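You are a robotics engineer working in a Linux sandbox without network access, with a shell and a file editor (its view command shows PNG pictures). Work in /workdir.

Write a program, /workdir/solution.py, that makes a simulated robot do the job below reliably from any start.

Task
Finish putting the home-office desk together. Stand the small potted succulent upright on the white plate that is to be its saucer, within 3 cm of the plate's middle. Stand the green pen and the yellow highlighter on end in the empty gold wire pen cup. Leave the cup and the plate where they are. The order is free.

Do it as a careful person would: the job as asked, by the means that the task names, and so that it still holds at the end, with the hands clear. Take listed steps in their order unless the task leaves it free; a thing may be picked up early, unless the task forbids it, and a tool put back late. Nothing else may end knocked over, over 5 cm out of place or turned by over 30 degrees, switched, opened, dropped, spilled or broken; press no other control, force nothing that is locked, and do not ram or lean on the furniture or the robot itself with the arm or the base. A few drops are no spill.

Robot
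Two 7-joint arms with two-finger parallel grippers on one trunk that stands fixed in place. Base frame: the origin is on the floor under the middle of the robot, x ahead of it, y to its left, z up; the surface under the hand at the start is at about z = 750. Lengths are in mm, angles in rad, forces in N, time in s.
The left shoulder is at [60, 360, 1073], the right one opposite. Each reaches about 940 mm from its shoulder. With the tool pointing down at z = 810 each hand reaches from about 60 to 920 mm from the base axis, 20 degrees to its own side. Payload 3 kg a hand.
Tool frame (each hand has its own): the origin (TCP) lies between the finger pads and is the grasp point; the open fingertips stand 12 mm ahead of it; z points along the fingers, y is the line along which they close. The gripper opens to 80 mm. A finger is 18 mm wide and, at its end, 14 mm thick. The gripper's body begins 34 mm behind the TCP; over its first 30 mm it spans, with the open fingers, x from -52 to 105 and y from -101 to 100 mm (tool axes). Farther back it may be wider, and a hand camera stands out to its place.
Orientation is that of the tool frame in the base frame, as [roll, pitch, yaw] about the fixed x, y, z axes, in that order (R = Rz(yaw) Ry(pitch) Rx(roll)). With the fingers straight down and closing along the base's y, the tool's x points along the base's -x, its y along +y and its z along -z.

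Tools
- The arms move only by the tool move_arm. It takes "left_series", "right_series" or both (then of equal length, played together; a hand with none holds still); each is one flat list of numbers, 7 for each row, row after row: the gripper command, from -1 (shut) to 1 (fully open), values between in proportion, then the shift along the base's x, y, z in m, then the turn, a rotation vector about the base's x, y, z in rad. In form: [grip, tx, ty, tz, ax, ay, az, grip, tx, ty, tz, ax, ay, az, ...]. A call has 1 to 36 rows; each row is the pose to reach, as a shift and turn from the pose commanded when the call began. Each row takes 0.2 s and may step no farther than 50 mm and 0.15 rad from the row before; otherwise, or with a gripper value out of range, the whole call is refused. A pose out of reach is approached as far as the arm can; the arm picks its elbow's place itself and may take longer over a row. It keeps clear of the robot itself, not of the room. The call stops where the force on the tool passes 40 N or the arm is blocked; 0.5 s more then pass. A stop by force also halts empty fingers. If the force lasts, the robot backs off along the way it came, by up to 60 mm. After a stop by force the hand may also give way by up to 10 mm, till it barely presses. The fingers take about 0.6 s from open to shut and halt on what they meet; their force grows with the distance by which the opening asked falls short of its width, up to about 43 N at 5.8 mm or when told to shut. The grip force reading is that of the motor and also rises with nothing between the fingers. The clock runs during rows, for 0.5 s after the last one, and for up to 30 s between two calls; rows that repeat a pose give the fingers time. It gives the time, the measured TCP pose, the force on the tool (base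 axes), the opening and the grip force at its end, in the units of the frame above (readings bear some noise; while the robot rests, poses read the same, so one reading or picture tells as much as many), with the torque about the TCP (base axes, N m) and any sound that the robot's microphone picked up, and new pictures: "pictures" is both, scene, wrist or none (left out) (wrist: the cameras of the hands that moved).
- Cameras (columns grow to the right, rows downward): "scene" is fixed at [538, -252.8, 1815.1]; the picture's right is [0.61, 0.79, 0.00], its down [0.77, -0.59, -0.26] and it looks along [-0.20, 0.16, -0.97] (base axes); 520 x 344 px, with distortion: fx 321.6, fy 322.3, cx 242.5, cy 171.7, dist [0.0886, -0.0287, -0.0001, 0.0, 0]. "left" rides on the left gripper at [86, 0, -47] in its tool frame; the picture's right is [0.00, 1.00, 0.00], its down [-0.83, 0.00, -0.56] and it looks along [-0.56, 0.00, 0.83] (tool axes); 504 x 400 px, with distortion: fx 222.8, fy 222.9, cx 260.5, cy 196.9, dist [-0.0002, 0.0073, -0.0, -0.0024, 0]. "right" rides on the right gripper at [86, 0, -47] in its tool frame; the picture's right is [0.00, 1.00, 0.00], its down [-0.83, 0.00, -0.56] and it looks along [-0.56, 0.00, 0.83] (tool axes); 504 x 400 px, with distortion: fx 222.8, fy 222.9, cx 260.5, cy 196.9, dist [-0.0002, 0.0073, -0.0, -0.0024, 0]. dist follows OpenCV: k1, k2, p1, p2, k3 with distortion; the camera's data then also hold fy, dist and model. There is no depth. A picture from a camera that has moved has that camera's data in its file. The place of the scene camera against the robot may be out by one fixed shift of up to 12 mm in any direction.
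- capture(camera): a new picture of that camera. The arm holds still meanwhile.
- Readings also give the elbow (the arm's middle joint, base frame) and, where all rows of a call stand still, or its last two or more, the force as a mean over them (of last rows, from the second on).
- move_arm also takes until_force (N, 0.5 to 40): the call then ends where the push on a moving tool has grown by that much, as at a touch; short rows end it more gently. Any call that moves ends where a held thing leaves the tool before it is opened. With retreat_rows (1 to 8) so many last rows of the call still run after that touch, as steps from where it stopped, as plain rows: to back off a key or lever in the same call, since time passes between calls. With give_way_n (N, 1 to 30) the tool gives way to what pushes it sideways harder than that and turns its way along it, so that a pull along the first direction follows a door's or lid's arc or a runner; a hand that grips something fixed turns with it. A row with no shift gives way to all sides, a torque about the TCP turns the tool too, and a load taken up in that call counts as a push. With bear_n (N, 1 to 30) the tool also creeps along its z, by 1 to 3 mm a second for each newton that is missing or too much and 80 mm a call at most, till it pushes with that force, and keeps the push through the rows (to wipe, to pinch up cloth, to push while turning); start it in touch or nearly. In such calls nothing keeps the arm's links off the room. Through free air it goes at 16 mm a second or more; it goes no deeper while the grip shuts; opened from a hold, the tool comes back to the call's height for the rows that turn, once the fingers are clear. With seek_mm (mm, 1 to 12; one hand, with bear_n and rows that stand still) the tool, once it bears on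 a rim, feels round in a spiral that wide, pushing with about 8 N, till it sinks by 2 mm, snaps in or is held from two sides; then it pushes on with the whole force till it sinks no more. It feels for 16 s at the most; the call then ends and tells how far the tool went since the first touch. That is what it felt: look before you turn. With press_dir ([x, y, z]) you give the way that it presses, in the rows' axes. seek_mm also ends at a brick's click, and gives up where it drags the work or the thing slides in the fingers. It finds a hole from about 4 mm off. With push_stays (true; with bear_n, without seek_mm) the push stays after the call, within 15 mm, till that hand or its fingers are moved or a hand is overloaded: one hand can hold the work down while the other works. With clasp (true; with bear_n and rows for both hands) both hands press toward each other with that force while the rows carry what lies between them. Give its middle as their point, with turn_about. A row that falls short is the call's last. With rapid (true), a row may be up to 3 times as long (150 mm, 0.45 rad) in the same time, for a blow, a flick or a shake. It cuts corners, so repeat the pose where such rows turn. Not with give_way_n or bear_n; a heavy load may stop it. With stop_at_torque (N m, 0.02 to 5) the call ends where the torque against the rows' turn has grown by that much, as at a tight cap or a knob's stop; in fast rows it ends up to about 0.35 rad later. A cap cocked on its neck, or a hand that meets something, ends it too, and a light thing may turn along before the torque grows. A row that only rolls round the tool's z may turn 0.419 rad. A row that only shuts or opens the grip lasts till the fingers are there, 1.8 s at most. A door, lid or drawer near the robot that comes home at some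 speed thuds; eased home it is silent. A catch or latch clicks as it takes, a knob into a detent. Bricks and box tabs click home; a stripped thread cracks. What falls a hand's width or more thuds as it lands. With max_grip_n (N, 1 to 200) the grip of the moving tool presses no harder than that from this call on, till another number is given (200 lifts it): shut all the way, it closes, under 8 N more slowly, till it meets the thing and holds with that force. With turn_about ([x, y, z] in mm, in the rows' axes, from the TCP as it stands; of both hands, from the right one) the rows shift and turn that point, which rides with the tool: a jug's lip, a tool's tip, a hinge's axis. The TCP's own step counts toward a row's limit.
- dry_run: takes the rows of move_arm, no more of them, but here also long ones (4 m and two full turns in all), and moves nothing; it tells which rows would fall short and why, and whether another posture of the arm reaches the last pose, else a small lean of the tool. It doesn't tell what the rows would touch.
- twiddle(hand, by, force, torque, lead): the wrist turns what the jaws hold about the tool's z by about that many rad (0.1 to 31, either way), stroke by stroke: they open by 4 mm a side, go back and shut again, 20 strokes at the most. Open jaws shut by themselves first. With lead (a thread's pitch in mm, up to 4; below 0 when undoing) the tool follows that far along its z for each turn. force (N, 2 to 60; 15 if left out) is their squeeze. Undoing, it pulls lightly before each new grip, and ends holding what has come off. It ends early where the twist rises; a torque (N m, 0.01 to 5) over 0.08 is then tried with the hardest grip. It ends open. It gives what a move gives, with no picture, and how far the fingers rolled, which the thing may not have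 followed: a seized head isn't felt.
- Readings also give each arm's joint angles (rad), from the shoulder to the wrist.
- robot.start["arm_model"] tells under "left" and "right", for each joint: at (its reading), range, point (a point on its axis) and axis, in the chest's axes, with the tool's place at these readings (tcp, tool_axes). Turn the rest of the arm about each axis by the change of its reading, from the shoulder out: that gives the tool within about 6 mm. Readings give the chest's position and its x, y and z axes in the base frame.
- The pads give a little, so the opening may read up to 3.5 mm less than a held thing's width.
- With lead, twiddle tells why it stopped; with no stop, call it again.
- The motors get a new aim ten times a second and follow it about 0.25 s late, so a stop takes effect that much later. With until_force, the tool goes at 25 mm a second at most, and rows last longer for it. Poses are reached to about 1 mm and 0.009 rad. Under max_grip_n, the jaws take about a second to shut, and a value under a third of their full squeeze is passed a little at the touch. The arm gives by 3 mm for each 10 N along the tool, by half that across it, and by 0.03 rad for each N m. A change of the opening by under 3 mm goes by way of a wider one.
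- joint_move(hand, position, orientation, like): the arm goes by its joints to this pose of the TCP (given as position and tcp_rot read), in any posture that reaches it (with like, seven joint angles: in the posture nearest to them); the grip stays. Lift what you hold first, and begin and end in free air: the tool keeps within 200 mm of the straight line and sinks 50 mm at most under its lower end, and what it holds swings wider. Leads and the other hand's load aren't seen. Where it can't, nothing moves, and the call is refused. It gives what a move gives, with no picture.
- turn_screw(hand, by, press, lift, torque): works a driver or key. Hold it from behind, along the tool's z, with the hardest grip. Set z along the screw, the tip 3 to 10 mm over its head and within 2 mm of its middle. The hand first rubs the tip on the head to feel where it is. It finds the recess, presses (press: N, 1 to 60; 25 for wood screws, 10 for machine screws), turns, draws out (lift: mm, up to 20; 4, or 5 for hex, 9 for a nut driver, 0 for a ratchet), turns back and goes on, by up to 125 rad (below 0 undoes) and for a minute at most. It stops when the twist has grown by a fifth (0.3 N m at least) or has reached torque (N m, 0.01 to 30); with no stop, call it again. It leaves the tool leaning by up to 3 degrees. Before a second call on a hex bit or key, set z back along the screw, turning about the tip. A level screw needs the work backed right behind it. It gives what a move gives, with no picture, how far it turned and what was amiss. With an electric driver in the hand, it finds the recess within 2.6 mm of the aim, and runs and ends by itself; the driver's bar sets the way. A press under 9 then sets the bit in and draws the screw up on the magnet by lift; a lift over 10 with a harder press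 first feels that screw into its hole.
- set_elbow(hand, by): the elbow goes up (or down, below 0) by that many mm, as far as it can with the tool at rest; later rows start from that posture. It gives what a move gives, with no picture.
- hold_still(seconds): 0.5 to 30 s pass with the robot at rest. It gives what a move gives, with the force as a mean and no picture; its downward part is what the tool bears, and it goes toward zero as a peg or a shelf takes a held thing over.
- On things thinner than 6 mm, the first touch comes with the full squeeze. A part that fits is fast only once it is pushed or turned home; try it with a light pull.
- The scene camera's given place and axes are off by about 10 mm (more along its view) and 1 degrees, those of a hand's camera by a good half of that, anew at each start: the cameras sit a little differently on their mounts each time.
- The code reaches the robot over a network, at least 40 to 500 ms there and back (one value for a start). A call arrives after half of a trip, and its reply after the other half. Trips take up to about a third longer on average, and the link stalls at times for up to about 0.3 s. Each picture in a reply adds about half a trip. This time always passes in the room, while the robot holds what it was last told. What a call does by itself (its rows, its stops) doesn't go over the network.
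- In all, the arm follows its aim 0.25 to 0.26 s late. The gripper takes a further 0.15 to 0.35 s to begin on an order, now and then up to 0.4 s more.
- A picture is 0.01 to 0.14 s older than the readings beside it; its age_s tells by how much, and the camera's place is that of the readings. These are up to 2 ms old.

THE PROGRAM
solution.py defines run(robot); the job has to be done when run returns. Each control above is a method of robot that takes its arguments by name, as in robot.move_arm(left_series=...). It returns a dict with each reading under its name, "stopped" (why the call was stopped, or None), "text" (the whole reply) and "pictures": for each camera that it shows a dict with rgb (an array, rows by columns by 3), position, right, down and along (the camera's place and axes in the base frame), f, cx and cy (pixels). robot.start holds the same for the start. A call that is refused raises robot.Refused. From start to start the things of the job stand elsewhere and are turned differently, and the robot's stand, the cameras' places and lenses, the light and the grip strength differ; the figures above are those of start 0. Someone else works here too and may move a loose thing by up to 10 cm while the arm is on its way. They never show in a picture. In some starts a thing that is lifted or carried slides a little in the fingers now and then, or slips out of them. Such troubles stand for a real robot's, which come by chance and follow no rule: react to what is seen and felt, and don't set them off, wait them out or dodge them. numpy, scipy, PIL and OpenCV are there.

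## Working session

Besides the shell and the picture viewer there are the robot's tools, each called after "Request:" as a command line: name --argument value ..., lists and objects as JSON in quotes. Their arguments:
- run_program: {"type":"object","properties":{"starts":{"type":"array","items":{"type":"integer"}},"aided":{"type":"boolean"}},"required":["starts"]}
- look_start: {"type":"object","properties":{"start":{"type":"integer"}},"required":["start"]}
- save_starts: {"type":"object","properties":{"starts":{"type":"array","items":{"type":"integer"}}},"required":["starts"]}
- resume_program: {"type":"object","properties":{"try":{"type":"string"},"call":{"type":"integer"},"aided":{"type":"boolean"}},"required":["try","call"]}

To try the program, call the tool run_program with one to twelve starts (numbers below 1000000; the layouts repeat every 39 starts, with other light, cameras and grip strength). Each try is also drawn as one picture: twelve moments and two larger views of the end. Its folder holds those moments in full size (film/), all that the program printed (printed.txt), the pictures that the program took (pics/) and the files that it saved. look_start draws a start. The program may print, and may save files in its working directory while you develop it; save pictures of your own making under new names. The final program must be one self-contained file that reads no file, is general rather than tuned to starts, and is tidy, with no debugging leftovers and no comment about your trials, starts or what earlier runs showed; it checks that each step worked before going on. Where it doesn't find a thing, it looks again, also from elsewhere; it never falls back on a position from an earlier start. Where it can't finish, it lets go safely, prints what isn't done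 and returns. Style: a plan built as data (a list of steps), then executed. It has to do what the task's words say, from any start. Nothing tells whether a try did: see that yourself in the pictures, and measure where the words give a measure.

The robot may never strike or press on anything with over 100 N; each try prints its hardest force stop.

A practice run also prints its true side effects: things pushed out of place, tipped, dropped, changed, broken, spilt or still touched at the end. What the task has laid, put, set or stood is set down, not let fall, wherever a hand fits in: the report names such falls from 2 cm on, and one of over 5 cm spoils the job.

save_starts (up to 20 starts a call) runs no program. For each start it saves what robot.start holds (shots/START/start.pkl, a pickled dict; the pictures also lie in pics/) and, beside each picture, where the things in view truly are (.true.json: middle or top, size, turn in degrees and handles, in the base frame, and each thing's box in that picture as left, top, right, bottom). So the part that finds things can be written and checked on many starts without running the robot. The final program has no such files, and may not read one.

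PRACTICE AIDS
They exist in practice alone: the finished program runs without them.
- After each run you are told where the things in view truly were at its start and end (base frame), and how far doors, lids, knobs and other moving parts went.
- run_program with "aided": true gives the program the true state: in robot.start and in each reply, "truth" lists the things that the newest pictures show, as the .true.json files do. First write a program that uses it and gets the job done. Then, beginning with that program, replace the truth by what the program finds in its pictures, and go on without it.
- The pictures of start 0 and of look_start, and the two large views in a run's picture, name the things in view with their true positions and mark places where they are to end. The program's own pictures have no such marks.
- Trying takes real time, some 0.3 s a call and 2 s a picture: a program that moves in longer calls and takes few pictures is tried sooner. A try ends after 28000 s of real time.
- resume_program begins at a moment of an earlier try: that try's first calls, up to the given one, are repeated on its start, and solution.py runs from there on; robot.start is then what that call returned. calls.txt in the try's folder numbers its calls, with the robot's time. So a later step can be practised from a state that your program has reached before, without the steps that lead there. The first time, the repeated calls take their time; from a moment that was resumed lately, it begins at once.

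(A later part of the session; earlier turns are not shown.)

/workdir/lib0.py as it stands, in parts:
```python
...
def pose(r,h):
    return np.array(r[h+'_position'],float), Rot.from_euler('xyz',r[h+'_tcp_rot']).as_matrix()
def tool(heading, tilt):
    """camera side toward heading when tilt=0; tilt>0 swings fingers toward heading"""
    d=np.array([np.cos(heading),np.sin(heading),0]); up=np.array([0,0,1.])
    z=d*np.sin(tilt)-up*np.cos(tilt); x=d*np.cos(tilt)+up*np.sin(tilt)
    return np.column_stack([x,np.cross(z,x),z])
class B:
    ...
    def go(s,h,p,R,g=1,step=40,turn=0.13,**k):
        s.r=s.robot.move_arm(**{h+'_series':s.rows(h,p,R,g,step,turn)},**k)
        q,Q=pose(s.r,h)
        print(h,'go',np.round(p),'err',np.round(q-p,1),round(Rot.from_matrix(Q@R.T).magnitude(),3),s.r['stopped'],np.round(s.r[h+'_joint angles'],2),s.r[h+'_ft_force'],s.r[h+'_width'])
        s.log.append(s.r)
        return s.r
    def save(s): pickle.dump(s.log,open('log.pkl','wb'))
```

Request:
run_program --starts '[8]' --aided true

```text
start 8: the program ran to its end; ended at 15 s after 10 calls; force stops 0; side effects: none; picture: runs/003_start8/film.png
truly, at the start (base frame, mm): potted succulent middle [434.0, -160.0, 810.0], turned 104.0 degrees; side plate middle [381.0, -384.0, 760.0], turned -173.0 degrees; pen middle [340.0, 3.0, 755.0], turned 53.0 degrees; pen cup top [500.0, 160.0, 753.0], turned -90.0 degrees; highlighter middle [453.0, 266.0, 758.0], turned -12.0 degrees; mug middle [620.0, -170.0, 797.0], turned -120.0 degrees; left mouse button middle [690.0, 153.0, 767.0], slid to -0.0 (shut 0.0, open 1.0); mouse middle [660.0, 140.0, 766.0], turned -90.0 degrees; stapler arm middle [666.0, -361.0, 791.0], turned to -0.0 degrees (shut 0.0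, open 9.0); right mouse button middle [690.0, 127.0, 767.0], slid to -0.0 (shut 0.0, open 1.0); pen cup middle [500.0, 160.0, 801.0], turned -90.0 degrees; number pad plus key middle [644.0, 262.0, 761.0], slid to -0.0 (shut 0.0, open 2.0); number pad dash key middle [665.0, 262.0, 761.0], slid to -0.0 (shut 0.0, open 2.0); number pad star key middle [685.0, 262.0, 761.0], slid to -0.0 (shut 0.0, open 2.0); number pad dot key middle [644.0, 281.0, 761.0], slid to -0.0 (shut 0.0, open 2.0); number pad three key middle [665.0, 281.0, 761.0], slid to -0.0 (shut 0.0, open 2.0)
truly, at the end (base frame, mm): potted succulent middle [434.0, -160.0, 810.0], turned 104.0 degrees; side plate middle [381.0, -384.0, 760.0], turned -173.0 degrees; pen middle [340.0, 3.0, 755.0], turned 53.0 degrees; pen cup top [500.0, 160.0, 753.0], turned -90.0 degrees; highlighter middle [453.0, 266.0, 758.0], turned -12.0 degrees; print key middle [624.0, 439.0, 761.0], slid to -0.0 (shut 0.0, open 2.0); left arrow key middle [624.0, 415.0, 761.0], slid to -0.0 (shut 0.0, open 2.0); up arrow key middle [624.0, 395.0, 761.0], slid to -0.0 (shut 0.0, open 2.0); space key middle [624.0, 508.0, 761.0], slid to -0.0 (shut 0.0, open 2.0); down arrow key middle [624.0, 376.0, 761.0], slid to -0.0 (shut 0.0, open 2.0); n key middle [644.0, 459.0, 761.0], slid to -0.0 (shut 0.0, open 2.0); m key middle [644.0, 439.0, 761.0], slid to -0.0 (shut 0.0, open 2.0); b key middle [644.0, 478.0, 761.0], slid to -0.0 (shut 0.0, open 2.0); comma key middle [644.0, 420.0, 761.0], slid to -0.0 (shut 0.0, open 2.0); right arrow key middle [624.0, 356.0, 761.0], slid to -0.0 (shut 0.0, open 2.0); v key middle [644.0, 498.0, 761.0], slid to -0.0 (shut 0.0, open 2.0)
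truly, parts that move: left mouse button slides from 0 (shut) to 1 (open) mm: -0 at the start, -0 to -0 on the way, -0 at the end; stapler arm turns from 0 (shut) to 9 (open) degrees: -0 at the start, -0 to -0 on the way, -0 at the end; right mouse button slides from 0 (shut) to 1 (open) mm: -0 at the start, -0 to -0 on the way, -0 at the end; number pad plus key slides from 0 (shut) to 2 (open) mm: -0 at the start, -0 to -0 on the way, -0 at the end; number pad dash key slides from 0 (shut) to 2 (open) mm: -0 at the start, -0 to -0 on the way, -0 at the end; number pad star key slides from 0 (shut) to 2 (open) mm: -0 at the start, -0 to -0 on the way, -0 at the end; number pad dot key slides from 0 (shut) to 2 (open) mm: -0 at the start, -0 to -0 on the way, -0 at the end; number pad three key slides from 0 (shut) to 2 (open) mm: -0 at the start, -0 to -0 on the way, -0 at the end
0, 120.0], 'yaw': 104.0, 'tilt': 0, 'foot_top_z': [750.0, 870.0]}, {'name': 'side plate', 'centre': [381.0, -384.0, 760.0], 'size': [200.0, 197.0, 20.0], 'yaw': -173.0, 'tilt': 0, 'foot_top_z': [750.0, 770.0]}, {'name': 'pen', 'centre': [340.0, 3.0, 755.0], 'size': [142.0, 12.0, 10.0], 'yaw': 53.0, 'tilt': 0, 'foot_top_z': [750.0, 760.0]}, {'name': 'pen cup', 'top': [500.0, 160.0, 753.0], 'size': [52.0, 52.0], 'yaw': -90.0}, {'name': 'highlighter', 'centre': [453.0, 266.0, 758.0], 'size': [122.0, 17.0, 17.0], 'yaw': -12.0, 'tilt': 0, 'foot_top_z': [750.0, 767.0]}, {'name': 'print key', 'centre': [624.0, 439.0, 761.0], 'handles': [[624.0, 439.0, 762.0]], 'moves': 'slides', 'axis': [0.0, 0.0, -1.0], 'now': -0.0, 'shut_open': [0.0, 2.0]}, {'name': 'left arrow key', 'centre': [624.0, 415.0, 761.0], 'handles': [[624.0, 415.0, 762.0]], 'moves': 'slides', 'axis': [0.0, 0.0, -1.0], 'now': -0.0, 'shut_open':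 [0.0, 2.0]}, {'name': 'up arrow key', 'centre': [624.0, 395.0, 761.0], 'handles': [[624.0, 395.0, 762.0]], 'moves': 'slides', 'axis': [0.0, 0.0, -1.0], 'now': -0.0, 'shut_open': [0.0, 2.0]}, {'name': 'space key', 'centre': [624.0, 508.0, 761.0], 'handles': [[624.0, 508.0, 762.0]], 'moves': 'slides', 'axis': [0.0, 0.0, -1.0], 'now': -0.0, 'shut_open': [0.0, 2.0]}, {'name': 'down arrow key', 'centre': [624.0, 376.0, 761.0], 'handles': [[624.0, 376.0, 762.0]], 'moves': 'slides', 'axis': [0.0, 0.0, -1.0], 'now': -0.0, 'shut_open': [0.0, 2.0]}, {'name': 'n key', 'centre': [644.0, 459.0, 761.0], 'handles': [[644.0, 459.0, 762.0]], 'moves': 'slides', 'axis': [0.0, 0.0, -1.0], 'now': -0.0, 'shut_open': [0.0, 2.0]}, {'name': 'm key', 'centre': [644.0, 439.0, 761.0], 'handles': [[644.0, 439.0, 762.0]], 'moves': 'slides', 'axis': [0.0, 0.0, -1.0], 'now': -0.0, 'shut_open': [0.0, 2.0]}, {'name': 'b key', 'centre': [644.0, 478.0, 761.0], 'handles': [[644.0, 478.0, 762.0]], 'moves': 'slides', 'axis': [0.0, 0.0, -1.0], 'now': -0.0, 'shut_open': [0.0, 2.0]}, {'name': 'comma key', 'centre': [644.0, 420.0, 761.0], 'handles': [[644.0, 420.0, 762.0]], 'moves': 'slides', 'axis': [0.0, 0.0, -1.0], 'now': -0.0, 'shut_open': [0.0, 2.0]}, {'name': 'right arrow key', 'centre': [624.0, 356.0, 761.0], 'handles': [[624.0, 356.0, 762.0]], 'moves': 'slides', 'axis': [0.0, 0.0, -1.0], 'now': -0.0, 'shut_open': [0.0, 2.0]}, {'name': 'v key', 'centre': [644.0, 498.0, 761.0], 'handles': [[644.0, 498.0, 762.0]], 'moves': 'slides', 'axis': [0.0, 0.0, -1.0], 'now': -0.0, 'shut_open': [0.0, 2.0]}]}
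```

```bash
cd /workdir; ls -R runs/003_start8; cut -c1-600 runs/003_start8/printed.txt; cat runs/003_start8/calls.txt | cut -c1-200
```

```text
runs/003_start8:
calls.txt
film
film.png
log.pkl
pics
printed.txt
solution.py

runs/003_start8/film:
00_0s.png
01_2s.png
02_2s.png
03_4s.png
04_5s.png
05_5s.png
06_9s.png
07_9s.png
08_11s.png
09_14s.png
10_14s.png
11_15s.png

runs/003_start8/pics:
000_left.json
000_left.png
000_right.json
000_right.png
000_scene.json
000_scene.png
001_left.json
001_left.png
001_scene.json
001_scene.png
002_right.json
002_right.png
002_scene.json
002_scene.png
003_right.json
003_right.png
003_scene.json
003_scene.png
005_right.json
005_right.png
005_scene.json
005_scene.png
006_right.json
006_right.png
006_scene.json
006_scene.png
007_right.json
007_right.png
007_scene.json
007_scene.png
010_right.json
010_right.png
dict_keys(['stopped', 'text', 'time', 'left_position', 'left_tcp_rot', 'left_ft_force', 'left_moment', 'left_width', 'left_grip_force', 'left_joint angles', 'left_elbow', 'right_position', 'right_tcp_rot', 'right_ft_force', 'right_moment', 'right_width', 'right_grip_force', 'right_joint angles', 'right_elbow', 'chest position', 'chest axes', 'truth', 'pictures', 'arm_model'])
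left go [ 450  450 1050] err [ 1.1  1.5 -1.8] 0.004 None [-0.05 -0.43 -0.18  2.57 -0.08  1.   -0.17] [-0.8, -0.4, -0.8] 80.1
right go [ 494. -160.  950.] err [ 0.9  2.5 -1.6] 0.002 None [ 0.24 -0.02  0.19  2.44  0.    0.72  0.44] [-0.5, 0.4, -0.4] 80.0
right go [ 454. -160.  900.] err [ 2.3 -2.7  1.2] 0.002 None [ 0.26 -0.01  0.21  2.59  0.    0.56  0.46] [-0.2, -0.3, 0.4] 80.0
right go [ 454. -160. 1000.] err [-0.5  0.2  1.7] 0.002 None [ 0.27 -0.23  0.2   2.51  0.06  0.85  0.43] [0.5, 0.0, -0.2] 80.0
right go [ 334. -160.  950.] err [-3.5  2.4  0. ] 0.007 None [-0.15 -1.23  1.4   3.    1.37  0.76 -0.02] [-0.6, -0.1, -1.2] 80.0
right go [ 304. -160.  880.] err [ 1.3 -0.8 -0.2] 0.009 None [-0.13 -1.17  1.84  3.02  1.77  0.54  0.02] [-0.1, 0.3, 0.5] 80.0
right go [ 334. -310. 1000.] err [-11.8  48.  -45.5] 0.207 None [ 0.69 -0.25 -0.18  2.65  2.88 -0.57 -2.42] [0.3, -0.6, -0.2] 80.0
{'stopped': None, 'text': 'right hand would fall short: row 1, 2 (row 1: joint 5, 6 at its end (1 is at the shoulder); short by 2.0 mm and 0.75 rad; another posture of the arm reaches the last pose)', 'right hand would fall short': 'row 1, 2 (row 1: joint 5, 6 at its end (1 is at the shoulder); short by 2.0 mm and 0.75 rad; another posture of the arm reaches the last pose)', 'truth': [{'name': 'potted succulent', 'centre': [434.0, -160.0, 810.0], 'size': [80.0, 80.0, 120.0], 'yaw': 104.0, 'tilt': 0, 'foot_top_z': [750.0, 870.0]}, {'name': 'side plate', 'centre': [381.0, -384.0, 760.0], 'size':
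{'stopped': None, 'text': 'right hand would fall short: row 1, 2 (row 1: joint 5, 6 at its end (1 is at the shoulder); short by 2.0 mm and 1.396 rad; another posture of the arm reaches the last pose)', 'right hand would fall short': 'row 1, 2 (row 1: joint 5, 6 at its end (1 is at the shoulder); short by 2.0 mm and 1.396 rad; another posture of the arm reaches the last pose)', 'truth': [{'name': 'potted succulent', 'centre': [434.0, -160.0, 810.0], 'size': [80.0, 80.0, 120.0], 'yaw': 104.0, 'tilt': 0, 'foot_top_z': [750.0, 870.0]}, {'name': 'side plate', 'centre': [381.0, -384.0, 760.0], 'size
{'stopped': None, 'text': 'taken', 'taken': '', 'truth': [{'name': 'potted succulent', 'centre': [434.0, -160.0, 810.0], 'size': [80.0, 80.0, 120.0], 'yaw': 104.0, 'tilt': 0, 'foot_top_z': [750.0, 870.0]}, {'name': 'side plate', 'centre': [381.0, -384.0, 760.0], 'size': [200.0, 197.0, 20.0], 'yaw': -173.0, 'tilt': 0, 'foot_top_z': [750.0, 770.0]}, {'name': 'pen', 'centre': [340.0, 3.0, 755.0], 'size': [142.0, 12.0, 10.0], 'yaw': 53.0, 'tilt': 0, 'foot_top_z': [750.0, 760.0]}, {'name': 'pen cup', 'top': [500.0, 160.0, 753.0], 'size': [52.0, 52.0], 'yaw': -90.0}, {'name': 'highlighter', 'centre'
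1 2.2 s move_arm
2 3.6 s move_arm
3 4.7 s move_arm
4 6.1 s move_arm
5 9.4 s move_arm
6 10.6 s move_arm
7 14.3 s move_arm
8 14.5 s dry_run
9 14.6 s dry_run
10 14.8 s capture
```

View /workdir/runs/003_start8/film.png

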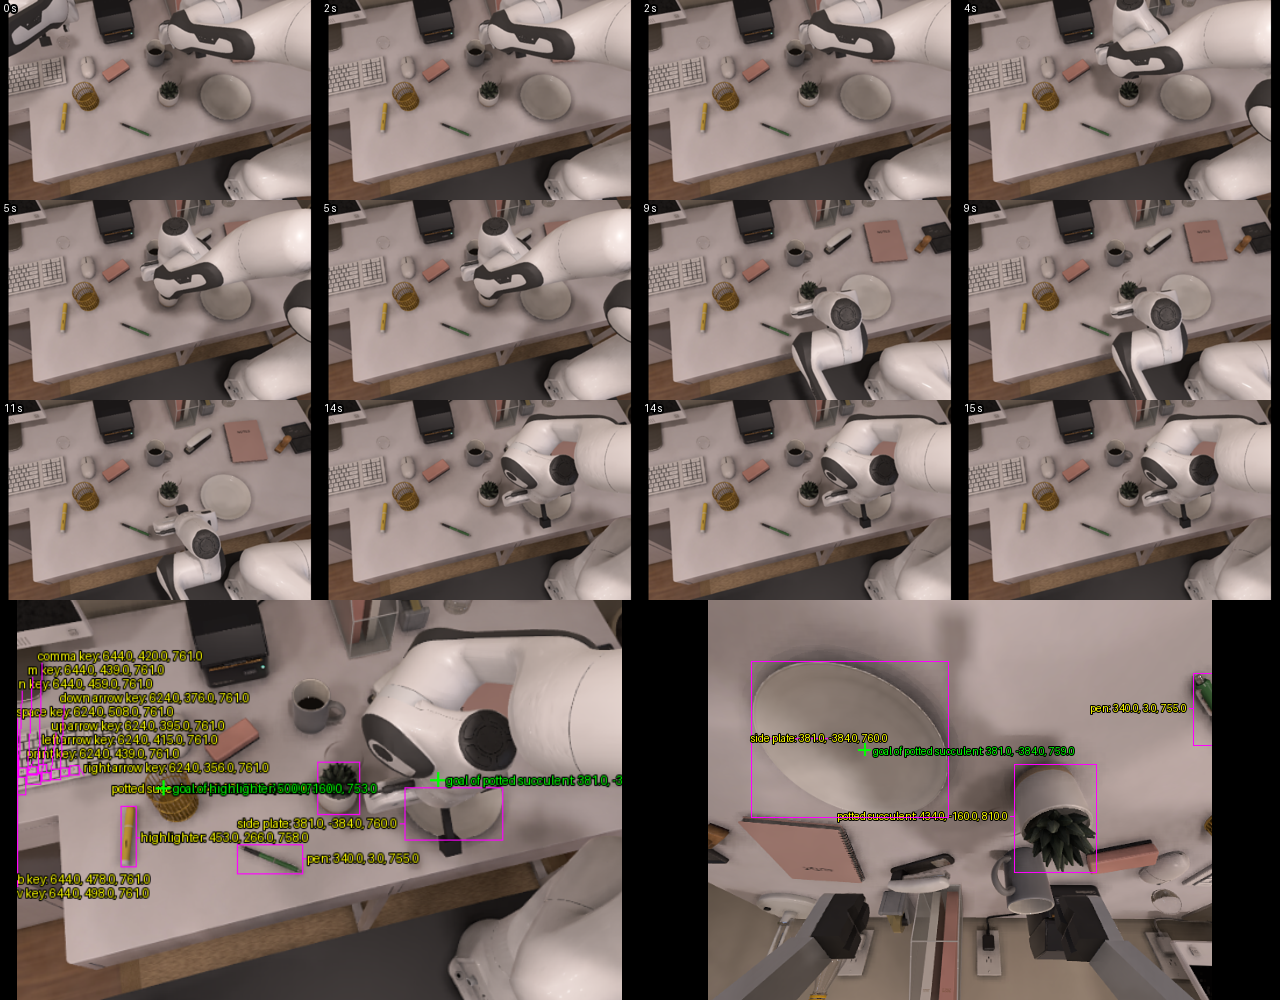

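```bash
cd /workdir; cat > mos.py <<'E'
import sys
from PIL import Image, ImageDraw
out=sys.argv[1]; cols=int(sys.argv[2]); sc=float(sys.argv[3]); fs=sys.argv[4:]
ims=[Image.open(f).convert('RGB') for f in fs]
ims=[i.resize((int(i.width*sc),int(i.height*sc)),Image.BICUBIC) for i in ims]
w=max(i.width for i in ims);h=max(i.height for i in ims)
m=Image.new('RGB',(w*cols,h*((len(ims)+cols-1)//cols)))
d=ImageDraw.Draw(m)
for k,i in enumerate(ims):
    m.paste(i,(w*(k%cols),h*(k//cols))); d.text((w*(k%cols)+3,h*(k//cols)+3),fs[k][-32:],fill=(255,255,0))
m.save(out)
E
cd runs/003_start8/pics; python /workdir/mos.py /tmp/m.png 2 1.6 002_right.png 003_right.png 005_right.png 006_right.png
```

```text
(no output)
```

View /tmp/m.png

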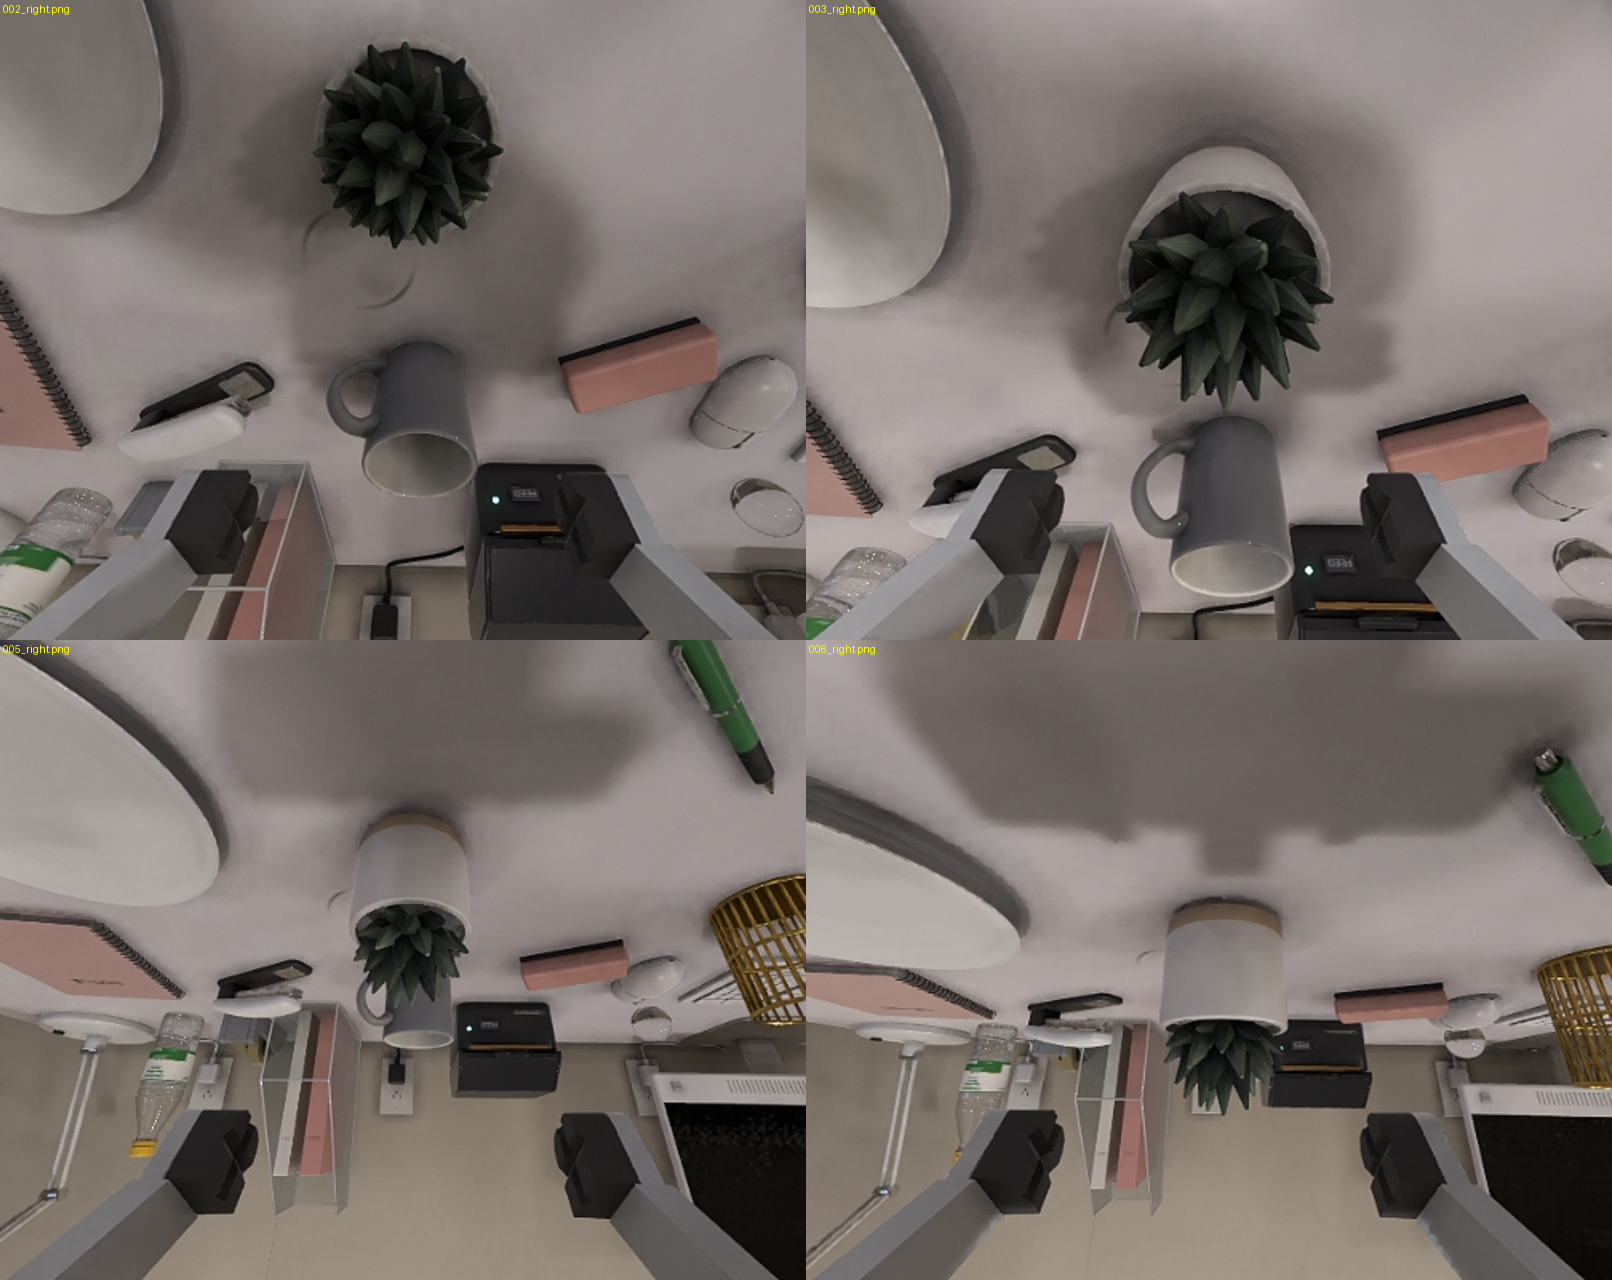

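```bash
cd /workdir; cat lib0.py > solution.py; cat >> solution.py <<'E'
def run(robot):
    b=B(robot)
    def S():
        r=robot.capture(camera='right')
        t=[t for t in r['truth'] if t['name']=='potted succulent']
        print('   succ',t[0]['centre'],t[0]['tilt'],t[0]['yaw']) if t else print('none')
    T={t['name']:t for t in robot.start['truth'] if 'centre' in t}
    s=np.array(T['potted succulent']['centre'])
    D=tool(np.pi,0)
    b.go('left',[450,450,1050],D,pictures='none')
    b.go('right',[s[0],s[1],920],D,g=-1,pictures='none')
    for dx in [0,-18,-26,-34,-40,-45,18,26,34,40,45]:
        b.go('right',[s[0]+dx,s[1],890],D,g=-1,pictures='none')
        b.go('right',[s[0]+dx,s[1],890],D,g=-1,pictures='none')
        b.go('right',[s[0]+dx,s[1],815],D,g=-1,step=3,until_force=2,pictures='none')
        print('TOUCH',dx,np.round(pose(b.r,'right')[0]-[s[0],s[1],750+12],1))
        b.go('right',[s[0]+dx,s[1],890],D,g=-1,pictures='none')
    S()
    b.go('right',[s[0],s[1],890],D,g=1,pictures='none')
    b.go('right',[s[0],s[1],890],D,g=1,pictures='none')
    b.go('right',[s[0],s[1],810],D,g=1,step=3,until_force=2,pictures='wrist')
    print('TOUCH open',np.round(pose(b.r,'right')[0]-[s[0],s[1],750+12],1))
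    for z in [842,850,858,866]:
        b.go('right',[s[0],s[1],z],D,g=1,pictures='none')
        b.go('right',[s[0],s[1],z],D,g=-1,max_grip_n=5,pictures='wrist')
        b.r=robot.hold_still(seconds=1.5)
        print('WIDTH',z,b.r['right_width'],b.r['right_grip_force'])
        b.go('right',[s[0],s[1],z],D,g=1,pictures='none')
    b.go('right',[s[0],s[1],920],D,g=1,pictures='none')
    S()
E
```

```text
(no output)
```

Request:
run_program --starts '[9]' --aided true

```text
start 9: the program ran to its end; ended at 119 s after 68 calls; force stops 0; side effects: none; picture: runs/004_start9/film.png
truly, at the start (base frame, mm): potted succulent middle [521.0, -121.0, 810.0], turned -110.0 degrees; side plate middle [437.0, -431.0, 760.0], turned -42.0 degrees; pen middle [464.0, 22.0, 755.0], turned 173.0 degrees; pen cup top [600.0, 160.0, 753.0], turned -90.0 degrees; highlighter middle [369.0, 221.0, 758.0], turned 49.0 degrees; pen cup middle [600.0, 160.0, 801.0], turned -90.0 degrees; number pad clear key middle [724.0, 291.0, 761.0], slid to -0.0 (shut 0.0, open 2.0); number pad plus key middle [745.0, 262.0, 761.0], slid to -0.0 (shut 0.0, open 2.0); number pad dot key middle [745.0, 281.0, 761.0], slid to -0.0 (shut 0.0, open 2.0); mouse middle [760.0, 140.0, 766.0], turned -90.0 degrees; number pad zero key middle [745.0, 310.0, 761.0], slid to -0.0 (shut 0.0, open 2.0); number pad dash key middle [765.0, 262.0, 761.0], slid to -0.0 (shut 0.0, open 2.0); right arrow key middle [724.0, 356.0, 761.0], slid to -0.0 (shut 0.0, open 2.0); number pad three key middle [765.0, 281.0, 761.0], slid to -0.0 (shut 0.0, open 2.0); number pad two key middle [765.0, 301.0, 761.0], slid to -0.0 (shut 0.0, open 2.0); down arrow key middle [724.0, 376.0,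 761.0], slid to -0.0 (shut 0.0, open 2.0)
truly, at the end (base frame, mm): potted succulent middle [529.0, -121.0, 810.0], turned -110.0 degrees; side plate middle [437.0, -431.0, 760.0], turned -42.0 degrees; pen middle [464.0, 22.0, 755.0], turned 173.0 degrees; pen cup top [600.0, 160.0, 753.0], turned -90.0 degrees; highlighter middle [369.0, 221.0, 758.0], turned 49.0 degrees; mug middle [720.0, -170.0, 797.0], turned -120.0 degrees; whiteboard eraser middle [710.0, 25.0, 764.0], turned -66.0 degrees; pen cup middle [600.0, 160.0, 801.0], turned -90.0 degrees; stapler arm middle [766.0, -361.0, 791.0], turned to -0.0 degrees (shut 0.0, open 9.0); label feed button middle [858.0, -48.0, 790.0], slid to -0.0 (shut 0.0, open 2.0); mouse middle [760.0, 140.0, 766.0], turned -90.0 degrees; stapler middle [765.0, -360.0, 766.0], turned -62.0 degrees; right mouse button middle [790.0, 126.0, 767.0], slid to -0.0 (shut 0.0, open 1.0); print key middle [724.0, 439.0, 761.0], slid to -0.0 (shut 0.0, open 2.0); left arrow key middle [724.0, 415.0, 761.0], slid to -0.0 (shut 0.0, open 2.0); up arrow key middle [724.0, 395.0, 761.0], slid to -0.0 (shut 0.0, open 2.0)
truly, parts that move: number pad clear key slides from 0 (shut) to 2 (open) mm: -0 at the start, -0 to -0 on the way, -0 at the end; number pad plus key slides from 0 (shut) to 2 (open) mm: -0 at the start, -0 to -0 on the way, -0 at the end; number pad dot key slides from 0 (shut) to 2 (open) mm: -0 at the start, -0 to -0 on the way, -0 at the end; number pad zero key slides from 0 (shut) to 2 (open) mm: -0 at the start, -0 to -0 on the way, -0 at the end; number pad dash key slides from 0 (shut) to 2 (open) mm: -0 at the start, -0 to -0 on the way, -0 at the end; right arrow key slides from 0 (shut) to 2 (open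) mm: -0 at the start, -0 to -0 on the way, -0 at the end; number pad three key slides from 0 (shut) to 2 (open) mm: -0 at the start, -0 to -0 on the way, -0 at the end; number pad two key slides from 0 (shut) to 2 (open) mm: -0 at the start, -0 to -0 on the way, -0 at the end
566. -121.  890.] err [ 0.1 -1.   0.3] 0.008 None [ 0.21  0.3   0.23  2.19 -0.1   0.65  0.5 ] [-0.1, -0.3, -0.7] 0.2
   succ [529.0, -121.0, 810.0] 0 -110.0
right go [ 521. -121.  890.] err [-0.7  0.6  0.6] 0.006 None [ 0.23  0.21  0.24  2.33 -0.1   0.61  0.55] [-0.3, -0.1, 0.0] 79.9
right go [ 521. -121.  890.] err [ 0.3  0.4 -0.1] 0.005 None [ 0.22  0.21  0.25  2.33 -0.08  0.61  0.54] [-0.1, 0.4, -0.4] 79.9
right go [ 521. -121.  810.] err [ 0.4  0.4 25.8] 0.005 stopped in row 20 (right hand): the force on the tool changed by as much as was asked; the commanded pose now lies on the row's line, as far along as the tool got [ 0.25  0.34  0.22  2.33 -0.14  0.49  0.58] [-0.7, -1.0, -0.3] 79.9
TOUCH open [ 0.4  0.4 73.8]
right go [ 521. -121.  842.] err [-0.4 -0.5 -0.4] 0.009 None [ 0.25  0.32  0.21  2.34 -0.15  0.49  0.59] [-0.1, -0.5, 0.5] 79.9
right go [ 521. -121.  842.] err [-0.1 -0.2  0.1] 0.005 None [ 0.25  0.32  0.22  2.33 -0.14  0.5   0.58] [0.4, -0.3, 0.1] 69.8
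WIDTH 842 69.6 6.5
right go [ 521. -121.  842.] err [ 0.  -0.2  0.1] 0.005 None [ 0.25  0.32  0.22  2.33 -0.14  0.5   0.58] [0.0, -0.6, -0.7] 79.9
right go [ 521. -121.  850.] err [-0.3 -0.1 -0.6] 0.009 None [ 0.25  0.3   0.22  2.33 -0.14  0.52  0.57] [0.6, -0.3, -0.4] 79.9
right go [ 521. -121.  850.] err [0.  0.5 1. ] 0.005 None [ 0.24  0.3   0.22  2.33 -0.13  0.52  0.57] [-0.2, 0.0, 0.8] 68.8
WIDTH 850 68.0 5.3
right go [ 521. -121.  850.] err [ 0.8 -0.2 -0.2] 0.006 None [ 0.25  0.3   0.22  2.33 -0.14  0.52  0.58] [0.1, -0.1, 0.0] 80.0
right go [ 521. -121.  858.] err [-0.7 -0.6  0.3] 0.007 None [ 0.24  0.28  0.23  2.34 -0.12  0.53  0.55] [0.0, -0.5, 0.0] 80.0
right go [ 521. -121.  858.] err [ 0.6  1.  -0.2] 0.006 None [ 0.25  0.29  0.22  2.33 -0.13  0.53  0.58] [0.2, -0.4, -0.1] 65.8
WIDTH 858 64.1 6.1
right go [ 521. -121.  858.] err [ 0.4 -0.3  0.1] 0.007 None [ 0.24  0.28  0.23  2.33 -0.12  0.53  0.55] [-0.5, -0.3, 0.0] 79.8
right go [ 521. -121.  866.] err [-1.2 -0.3 -0.8] 0.006 None [ 0.24  0.26  0.23  2.34 -0.12  0.55  0.57] [-0.2, -0.4, -0.7] 79.8
right go [ 521. -121.  866.] err [ 0.7 -0.3  0.4] 0.007 None [ 0.23  0.26  0.23  2.33 -0.11  0.55  0.55] [-0.3, -0.6, 0.0] 67.4
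WIDTH 866 52.4 3.7
right go [ 521. -121.  866.] err [-1.   0.3 -2.5] 0.005 None [ 0.24  0.27  0.23  2.33 -0.12  0.55  0.56] [-0.7, -0.3, 0.0] 80.2
right go [ 521. -121.  920.] err [ 0.5 -0.2  0.4] 0.005 None [ 0.22  0.15  0.25  2.32 -0.06  0.69  0.52] [0.5, 0.3, 0.2] 80.2
   succ [529.0, -121.0, 810.0] 0 -110.0
```

```bash
cd /workdir; grep -E "TOUCH|WIDTH|succ" runs/004_start9/printed.txt; grep -B1 TOUCH runs/004_start9/printed.txt | cut -c1-60;  cd runs/004_start9/pics; ls *.png; python /workdir/mos.py /tmp/m.png 2 1.6 $(ls *right.png | sed -n 3,6p)
```

```text
TOUCH 0 [  0.8   0.4 120.2]
TOUCH -18 [-18.2   0.4 118.8]
TOUCH -26 [-26.4   0.2 114.9]
TOUCH -34 [-34.2  -0.1  75.2]
TOUCH -40 [-39.3  -0.2  62.8]
TOUCH -45 [-44.1  -0.6  62.8]
TOUCH 18 [ 18.2   0.2 120.4]
TOUCH 26 [ 26.9  -0.2 119.4]
TOUCH 34 [ 3.50e+01 -1.00e-01  1.16e+02]
TOUCH 40 [ 40.2  -0.7 111.8]
TOUCH 45 [ 45.9   0.8 102.7]
   succ [529.0, -121.0, 810.0] 0 -110.0
TOUCH open [ 0.4  0.4 73.8]
WIDTH 842 69.6 6.5
WIDTH 850 68.0 5.3
WIDTH 858 64.1 6.1
WIDTH 866 52.4 3.7
   succ [529.0, -121.0, 810.0] 0 -110.0
right go [ 521. -121.  815.] err [ 0.8  0.4 67.2] 0.006 stop
TOUCH 0 [  0.8   0.4 120.2]
--
right go [ 503. -121.  815.] err [-0.2  0.4 65.8] 0.005 stop
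TOUCH -18 [-18.2   0.4 118.8]
--
right go [ 495. -121.  815.] err [-0.4  0.2 61.9] 0.007 stop
TOUCH -26 [-26.4   0.2 114.9]
--
right go [ 487. -121.  815.] err [-0.2 -0.1 22.2] 0.005 stop
TOUCH -34 [-34.2  -0.1  75.2]
--
right go [ 481. -121.  815.] err [ 0.7 -0.2  9.8] 0.004 stop
TOUCH -40 [-39.3  -0.2  62.8]
--
right go [ 476. -121.  815.] err [ 0.9 -0.6  9.8] 0.007 stop
TOUCH -45 [-44.1  -0.6  62.8]
--
right go [ 539. -121.  815.] err [ 0.2  0.2 67.4] 0.008 stop
TOUCH 18 [ 18.2   0.2 120.4]
--
right go [ 547. -121.  815.] err [ 0.9 -0.2 66.4] 0.004 stop
TOUCH 26 [ 26.9  -0.2 119.4]
--
right go [ 555. -121.  815.] err [ 1.  -0.1 63. ] 0.008 stop
TOUCH 34 [ 3.50e+01 -1.00e-01  1.16e+02]
--
right go [ 561. -121.  815.] err [ 0.2 -0.7 58.8] 0.002 stop
TOUCH 40 [ 40.2  -0.7 111.8]
--
right go [ 566. -121.  815.] err [ 0.9  0.8 49.7] 0.008 stop
TOUCH 45 [ 45.9   0.8 102.7]
--
right go [ 521. -121.  810.] err [ 0.4  0.4 25.8] 0.005 stop
TOUCH open [ 0.4  0.4 73.8]
000_left.png
000_right.png
000_scene.png
059_right.png
062_right.png
065_right.png
070_right.png
075_right.png
080_right.png
085_right.png
```

View /tmp/m.png

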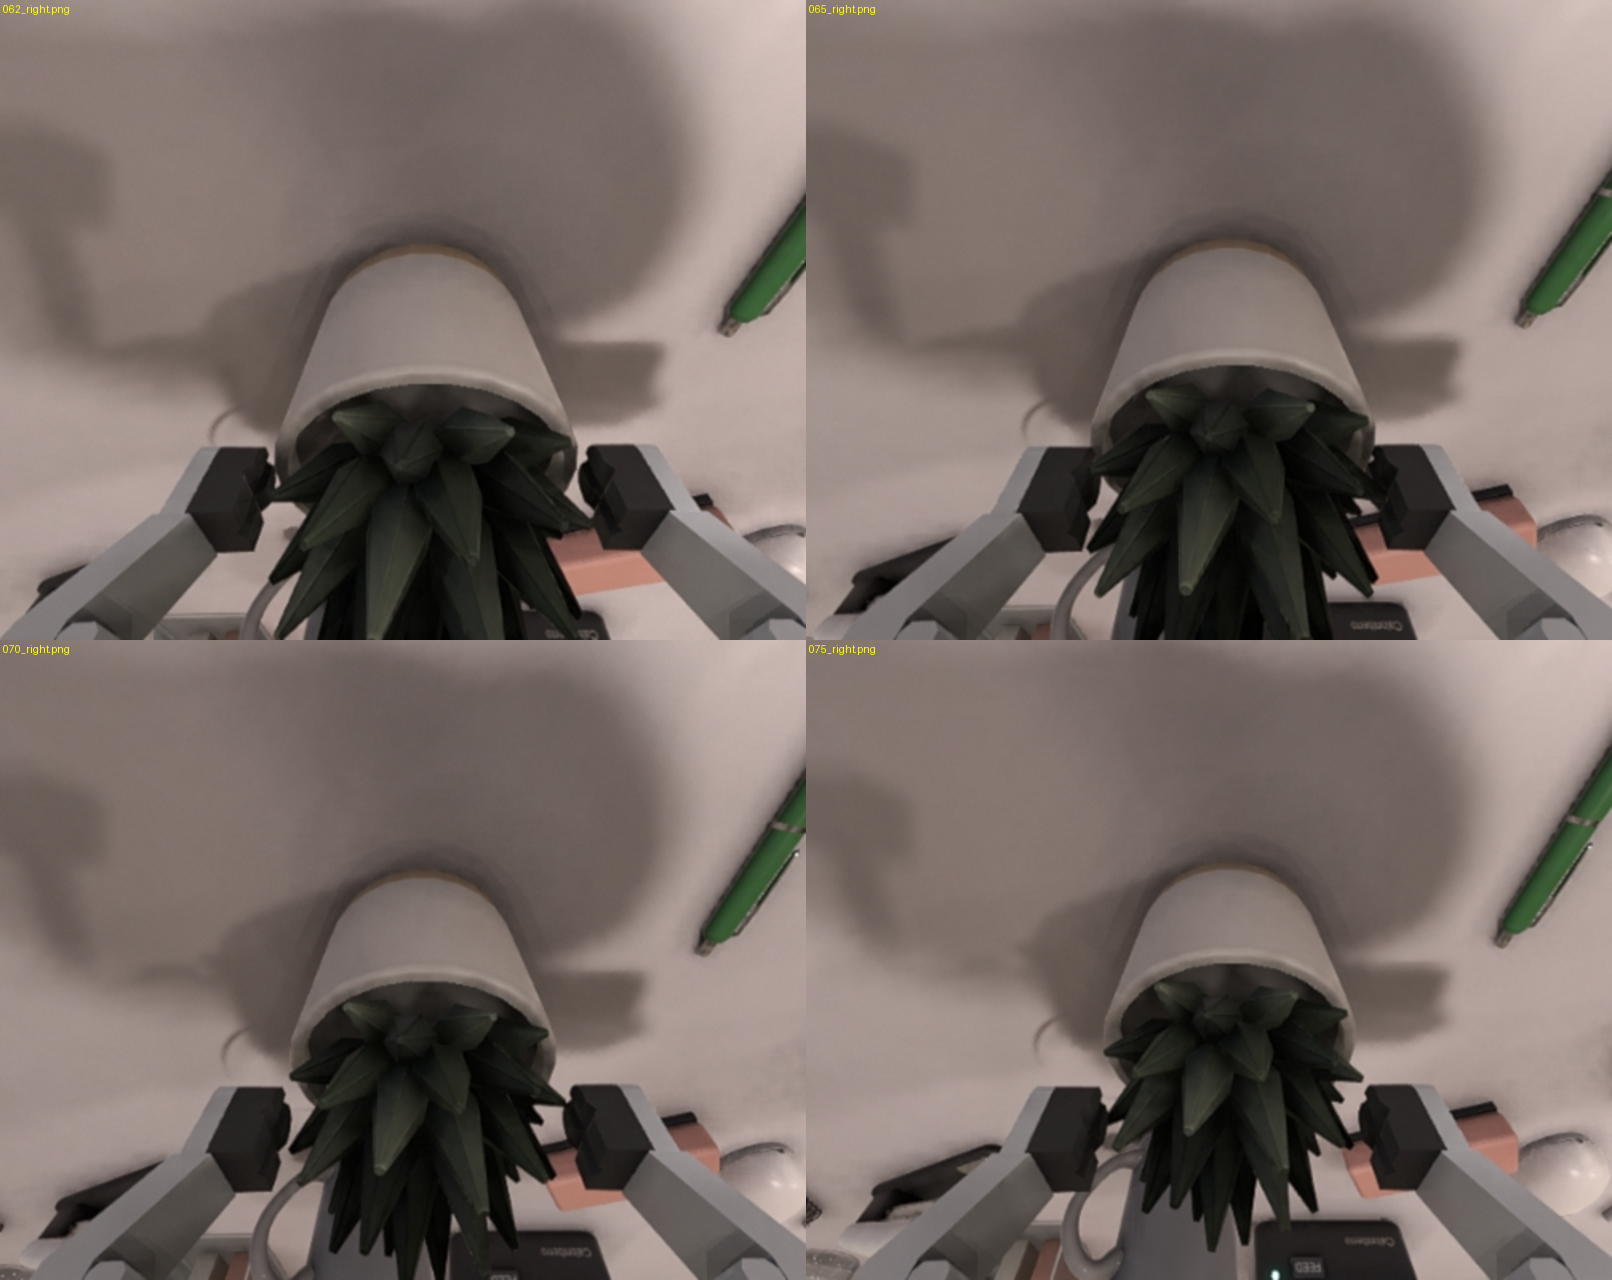

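```bash
cd /workdir; cat > kin0.py <<'E'
class Arm:
    def __init__(s,start,h):
        m=start['arm_model'][h]; C=np.array(start['chest axes'],float).T; o=np.array(start['chest position'],float)
        s.q0=np.array(m['at']); s.lo,s.hi=np.array(m['range']).T
        s.pts=np.array(m['point'])@C.T+o; ax=np.array(m['axis'])@C.T; s.ax=ax/np.linalg.norm(ax,axis=1)[:,None]
        s.p=C@np.array(m['tcp'])+o; s.R=Rot.from_matrix(C@np.array(m['tool_axes']).T).as_matrix()
        s.K=np.array([np.cross(np.eye(3),a) for a in s.ax]); s.K2=s.K@s.K
    def fk(s,q):
        d=q-s.q0; M=np.eye(3)+np.sin(d)[:,None,None]*s.K+(1-np.cos(d))[:,None,None]*s.K2
        R=np.eye(3);t=np.zeros(3);P=np.empty((7,3));A=np.empty((7,3))
        for i in range(7):
            P[i]=R@s.pts[i]+t;A[i]=R@s.ax[i];R=R@M[i];t=P[i]-R@s.pts[i]
        return R@s.p+t,R@s.R,P,A
    def step(s,q,p,R,it=3):
        for _ in range(it):
            p0,R0,P,A=s.fk(q)
            J=np.vstack([np.cross(A,p0-P).T/1000,A.T]); e=np.r_[(p-p0)/1000,Rot.from_matrix(R@R0.T).as_rotvec()]
            q=np.clip(q+J.T@np.linalg.solve(J@J.T+1e-5*np.eye(6),e),s.lo,s.hi)
        return q
    def follow(s,q,p,R):
        p0,R0,_,_=s.fk(q); rv=Rot.from_matrix(R@R0.T).as_rotvec(); n=int(max(1,np.linalg.norm(p-p0)/20,np.linalg.norm(rv)/0.07))
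        for i in range(1,n+1): q=s.step(q,p0+(p-p0)*i/n,Rot.from_rotvec(rv*i/n).as_matrix()@R0)
        return q
E
cat lib0.py kin0.py > solution.py; cat >> solution.py <<'E'
def run(robot):
    b=B(robot)
    arms={h:Arm(robot.start,h) for h in ['left','right']}
    go0=b.go
    def go(h,p,R,**k):
        q=arms[h].follow(np.array(b.r[h+'_joint angles']),np.array(p,float),R)
        go0(h,p,R,**k); print('      pred',np.round(q,2))
    def S():
        r=robot.capture(camera='right')
        t=[t for t in r['truth'] if t['name']=='potted succulent']
        print('   succ',t[0]['centre'],t[0]['tilt'],t[0]['yaw']) if t else print('none')
    T={t['name']:t for t in robot.start['truth'] if 'centre' in t}
    s=np.array(T['potted succulent']['centre']); pl=np.array(T['side plate']['centre'])
    D=tool(np.pi,0)
    go('left',[450,450,1050],D,pictures='none')
    go('right',[s[0],s[1],920],D,pictures='none')
    go('right',[s[0],s[1],890],D,pictures='none')
    go('right',[s[0],s[1],840],D,step=15,pictures='none')
    print(robot.hold_still(seconds=1)['right_ft_force'])
    go('right',[s[0],s[1],840],D,g=-1,max_grip_n=20,pictures='none')
    print(b.r['text'])
    go('right',[s[0],s[1],875],D,g=-1,step=10,pictures='wrist')
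    print(robot.hold_still(seconds=1)['text']); S()
    go('right',[pl[0],pl[1],875],D,g=-1,step=25,pictures='wrist');S()
    go('right',[pl[0],pl[1],835],D,g=-1,step=4,until_force=2,pictures='wrist');S()
    p=pose(b.r,'right')[0]
    go('right',p,D,g=1,pictures='none')
    go('right',p+[0,0,100],D,g=1,pictures='wrist');S()
    # hand outline
    c=np.array([520,-130,0.])
    go('right',c+[0,0,950],D,g=-1,pictures='none')
    for a in [0,20,28,35,45]:
        R=tool(np.pi,-np.radians(a))
        go('right',c+[0,0,830],R,g=-1,pictures='none')
        go('right',c+[0,0,750],R,g=-1,step=3,until_force=2,pictures='none')
        print('TOUCH cam side',a,pose(b.r,'right')[0][2]-750)
        go('right',c+[0,0,830],R,g=-1,pictures='none')
    for a in [30,45,55,62]:
        R=tool(np.pi*0.5,np.radians(a))
        go('right',c+[0,0,830],R,g=-1,pictures='none')
        go('right',c+[0,0,750],R,g=-1,step=3,until_force=2,pictures='none')
        print('TOUCH back side',a,pose(b.r,'right')[0][2]-750)
        go('right',c+[0,0,830],R,g=-1,pictures='none')
    go('right',[480,-60,1000],tool(np.pi*.5,0.5),g=0,pictures='none')
    go('right',[480,-60,1000],tool(np.pi,0),g=0,pictures='none')
    R=tool(-np.pi/2,np.radians(60)); p=np.array([480,130,1000.])
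    q=arms['left'].follow(np.array(b.r['left_joint angles']),p,R); print('plan',np.round(q,2))
    b.r=robot.joint_move(hand='left',position=list(p),orientation=list(Rot.from_matrix(R).as_euler('xyz')),like=list(q)); print(b.r['text'])
    robot.capture(camera='left')
    go('right',[480,-60,1000],tool(np.pi/2,0),g=0,pictures='none')
    robot.capture(camera='left')
    b.save()
E
```

```text
(no output)
```

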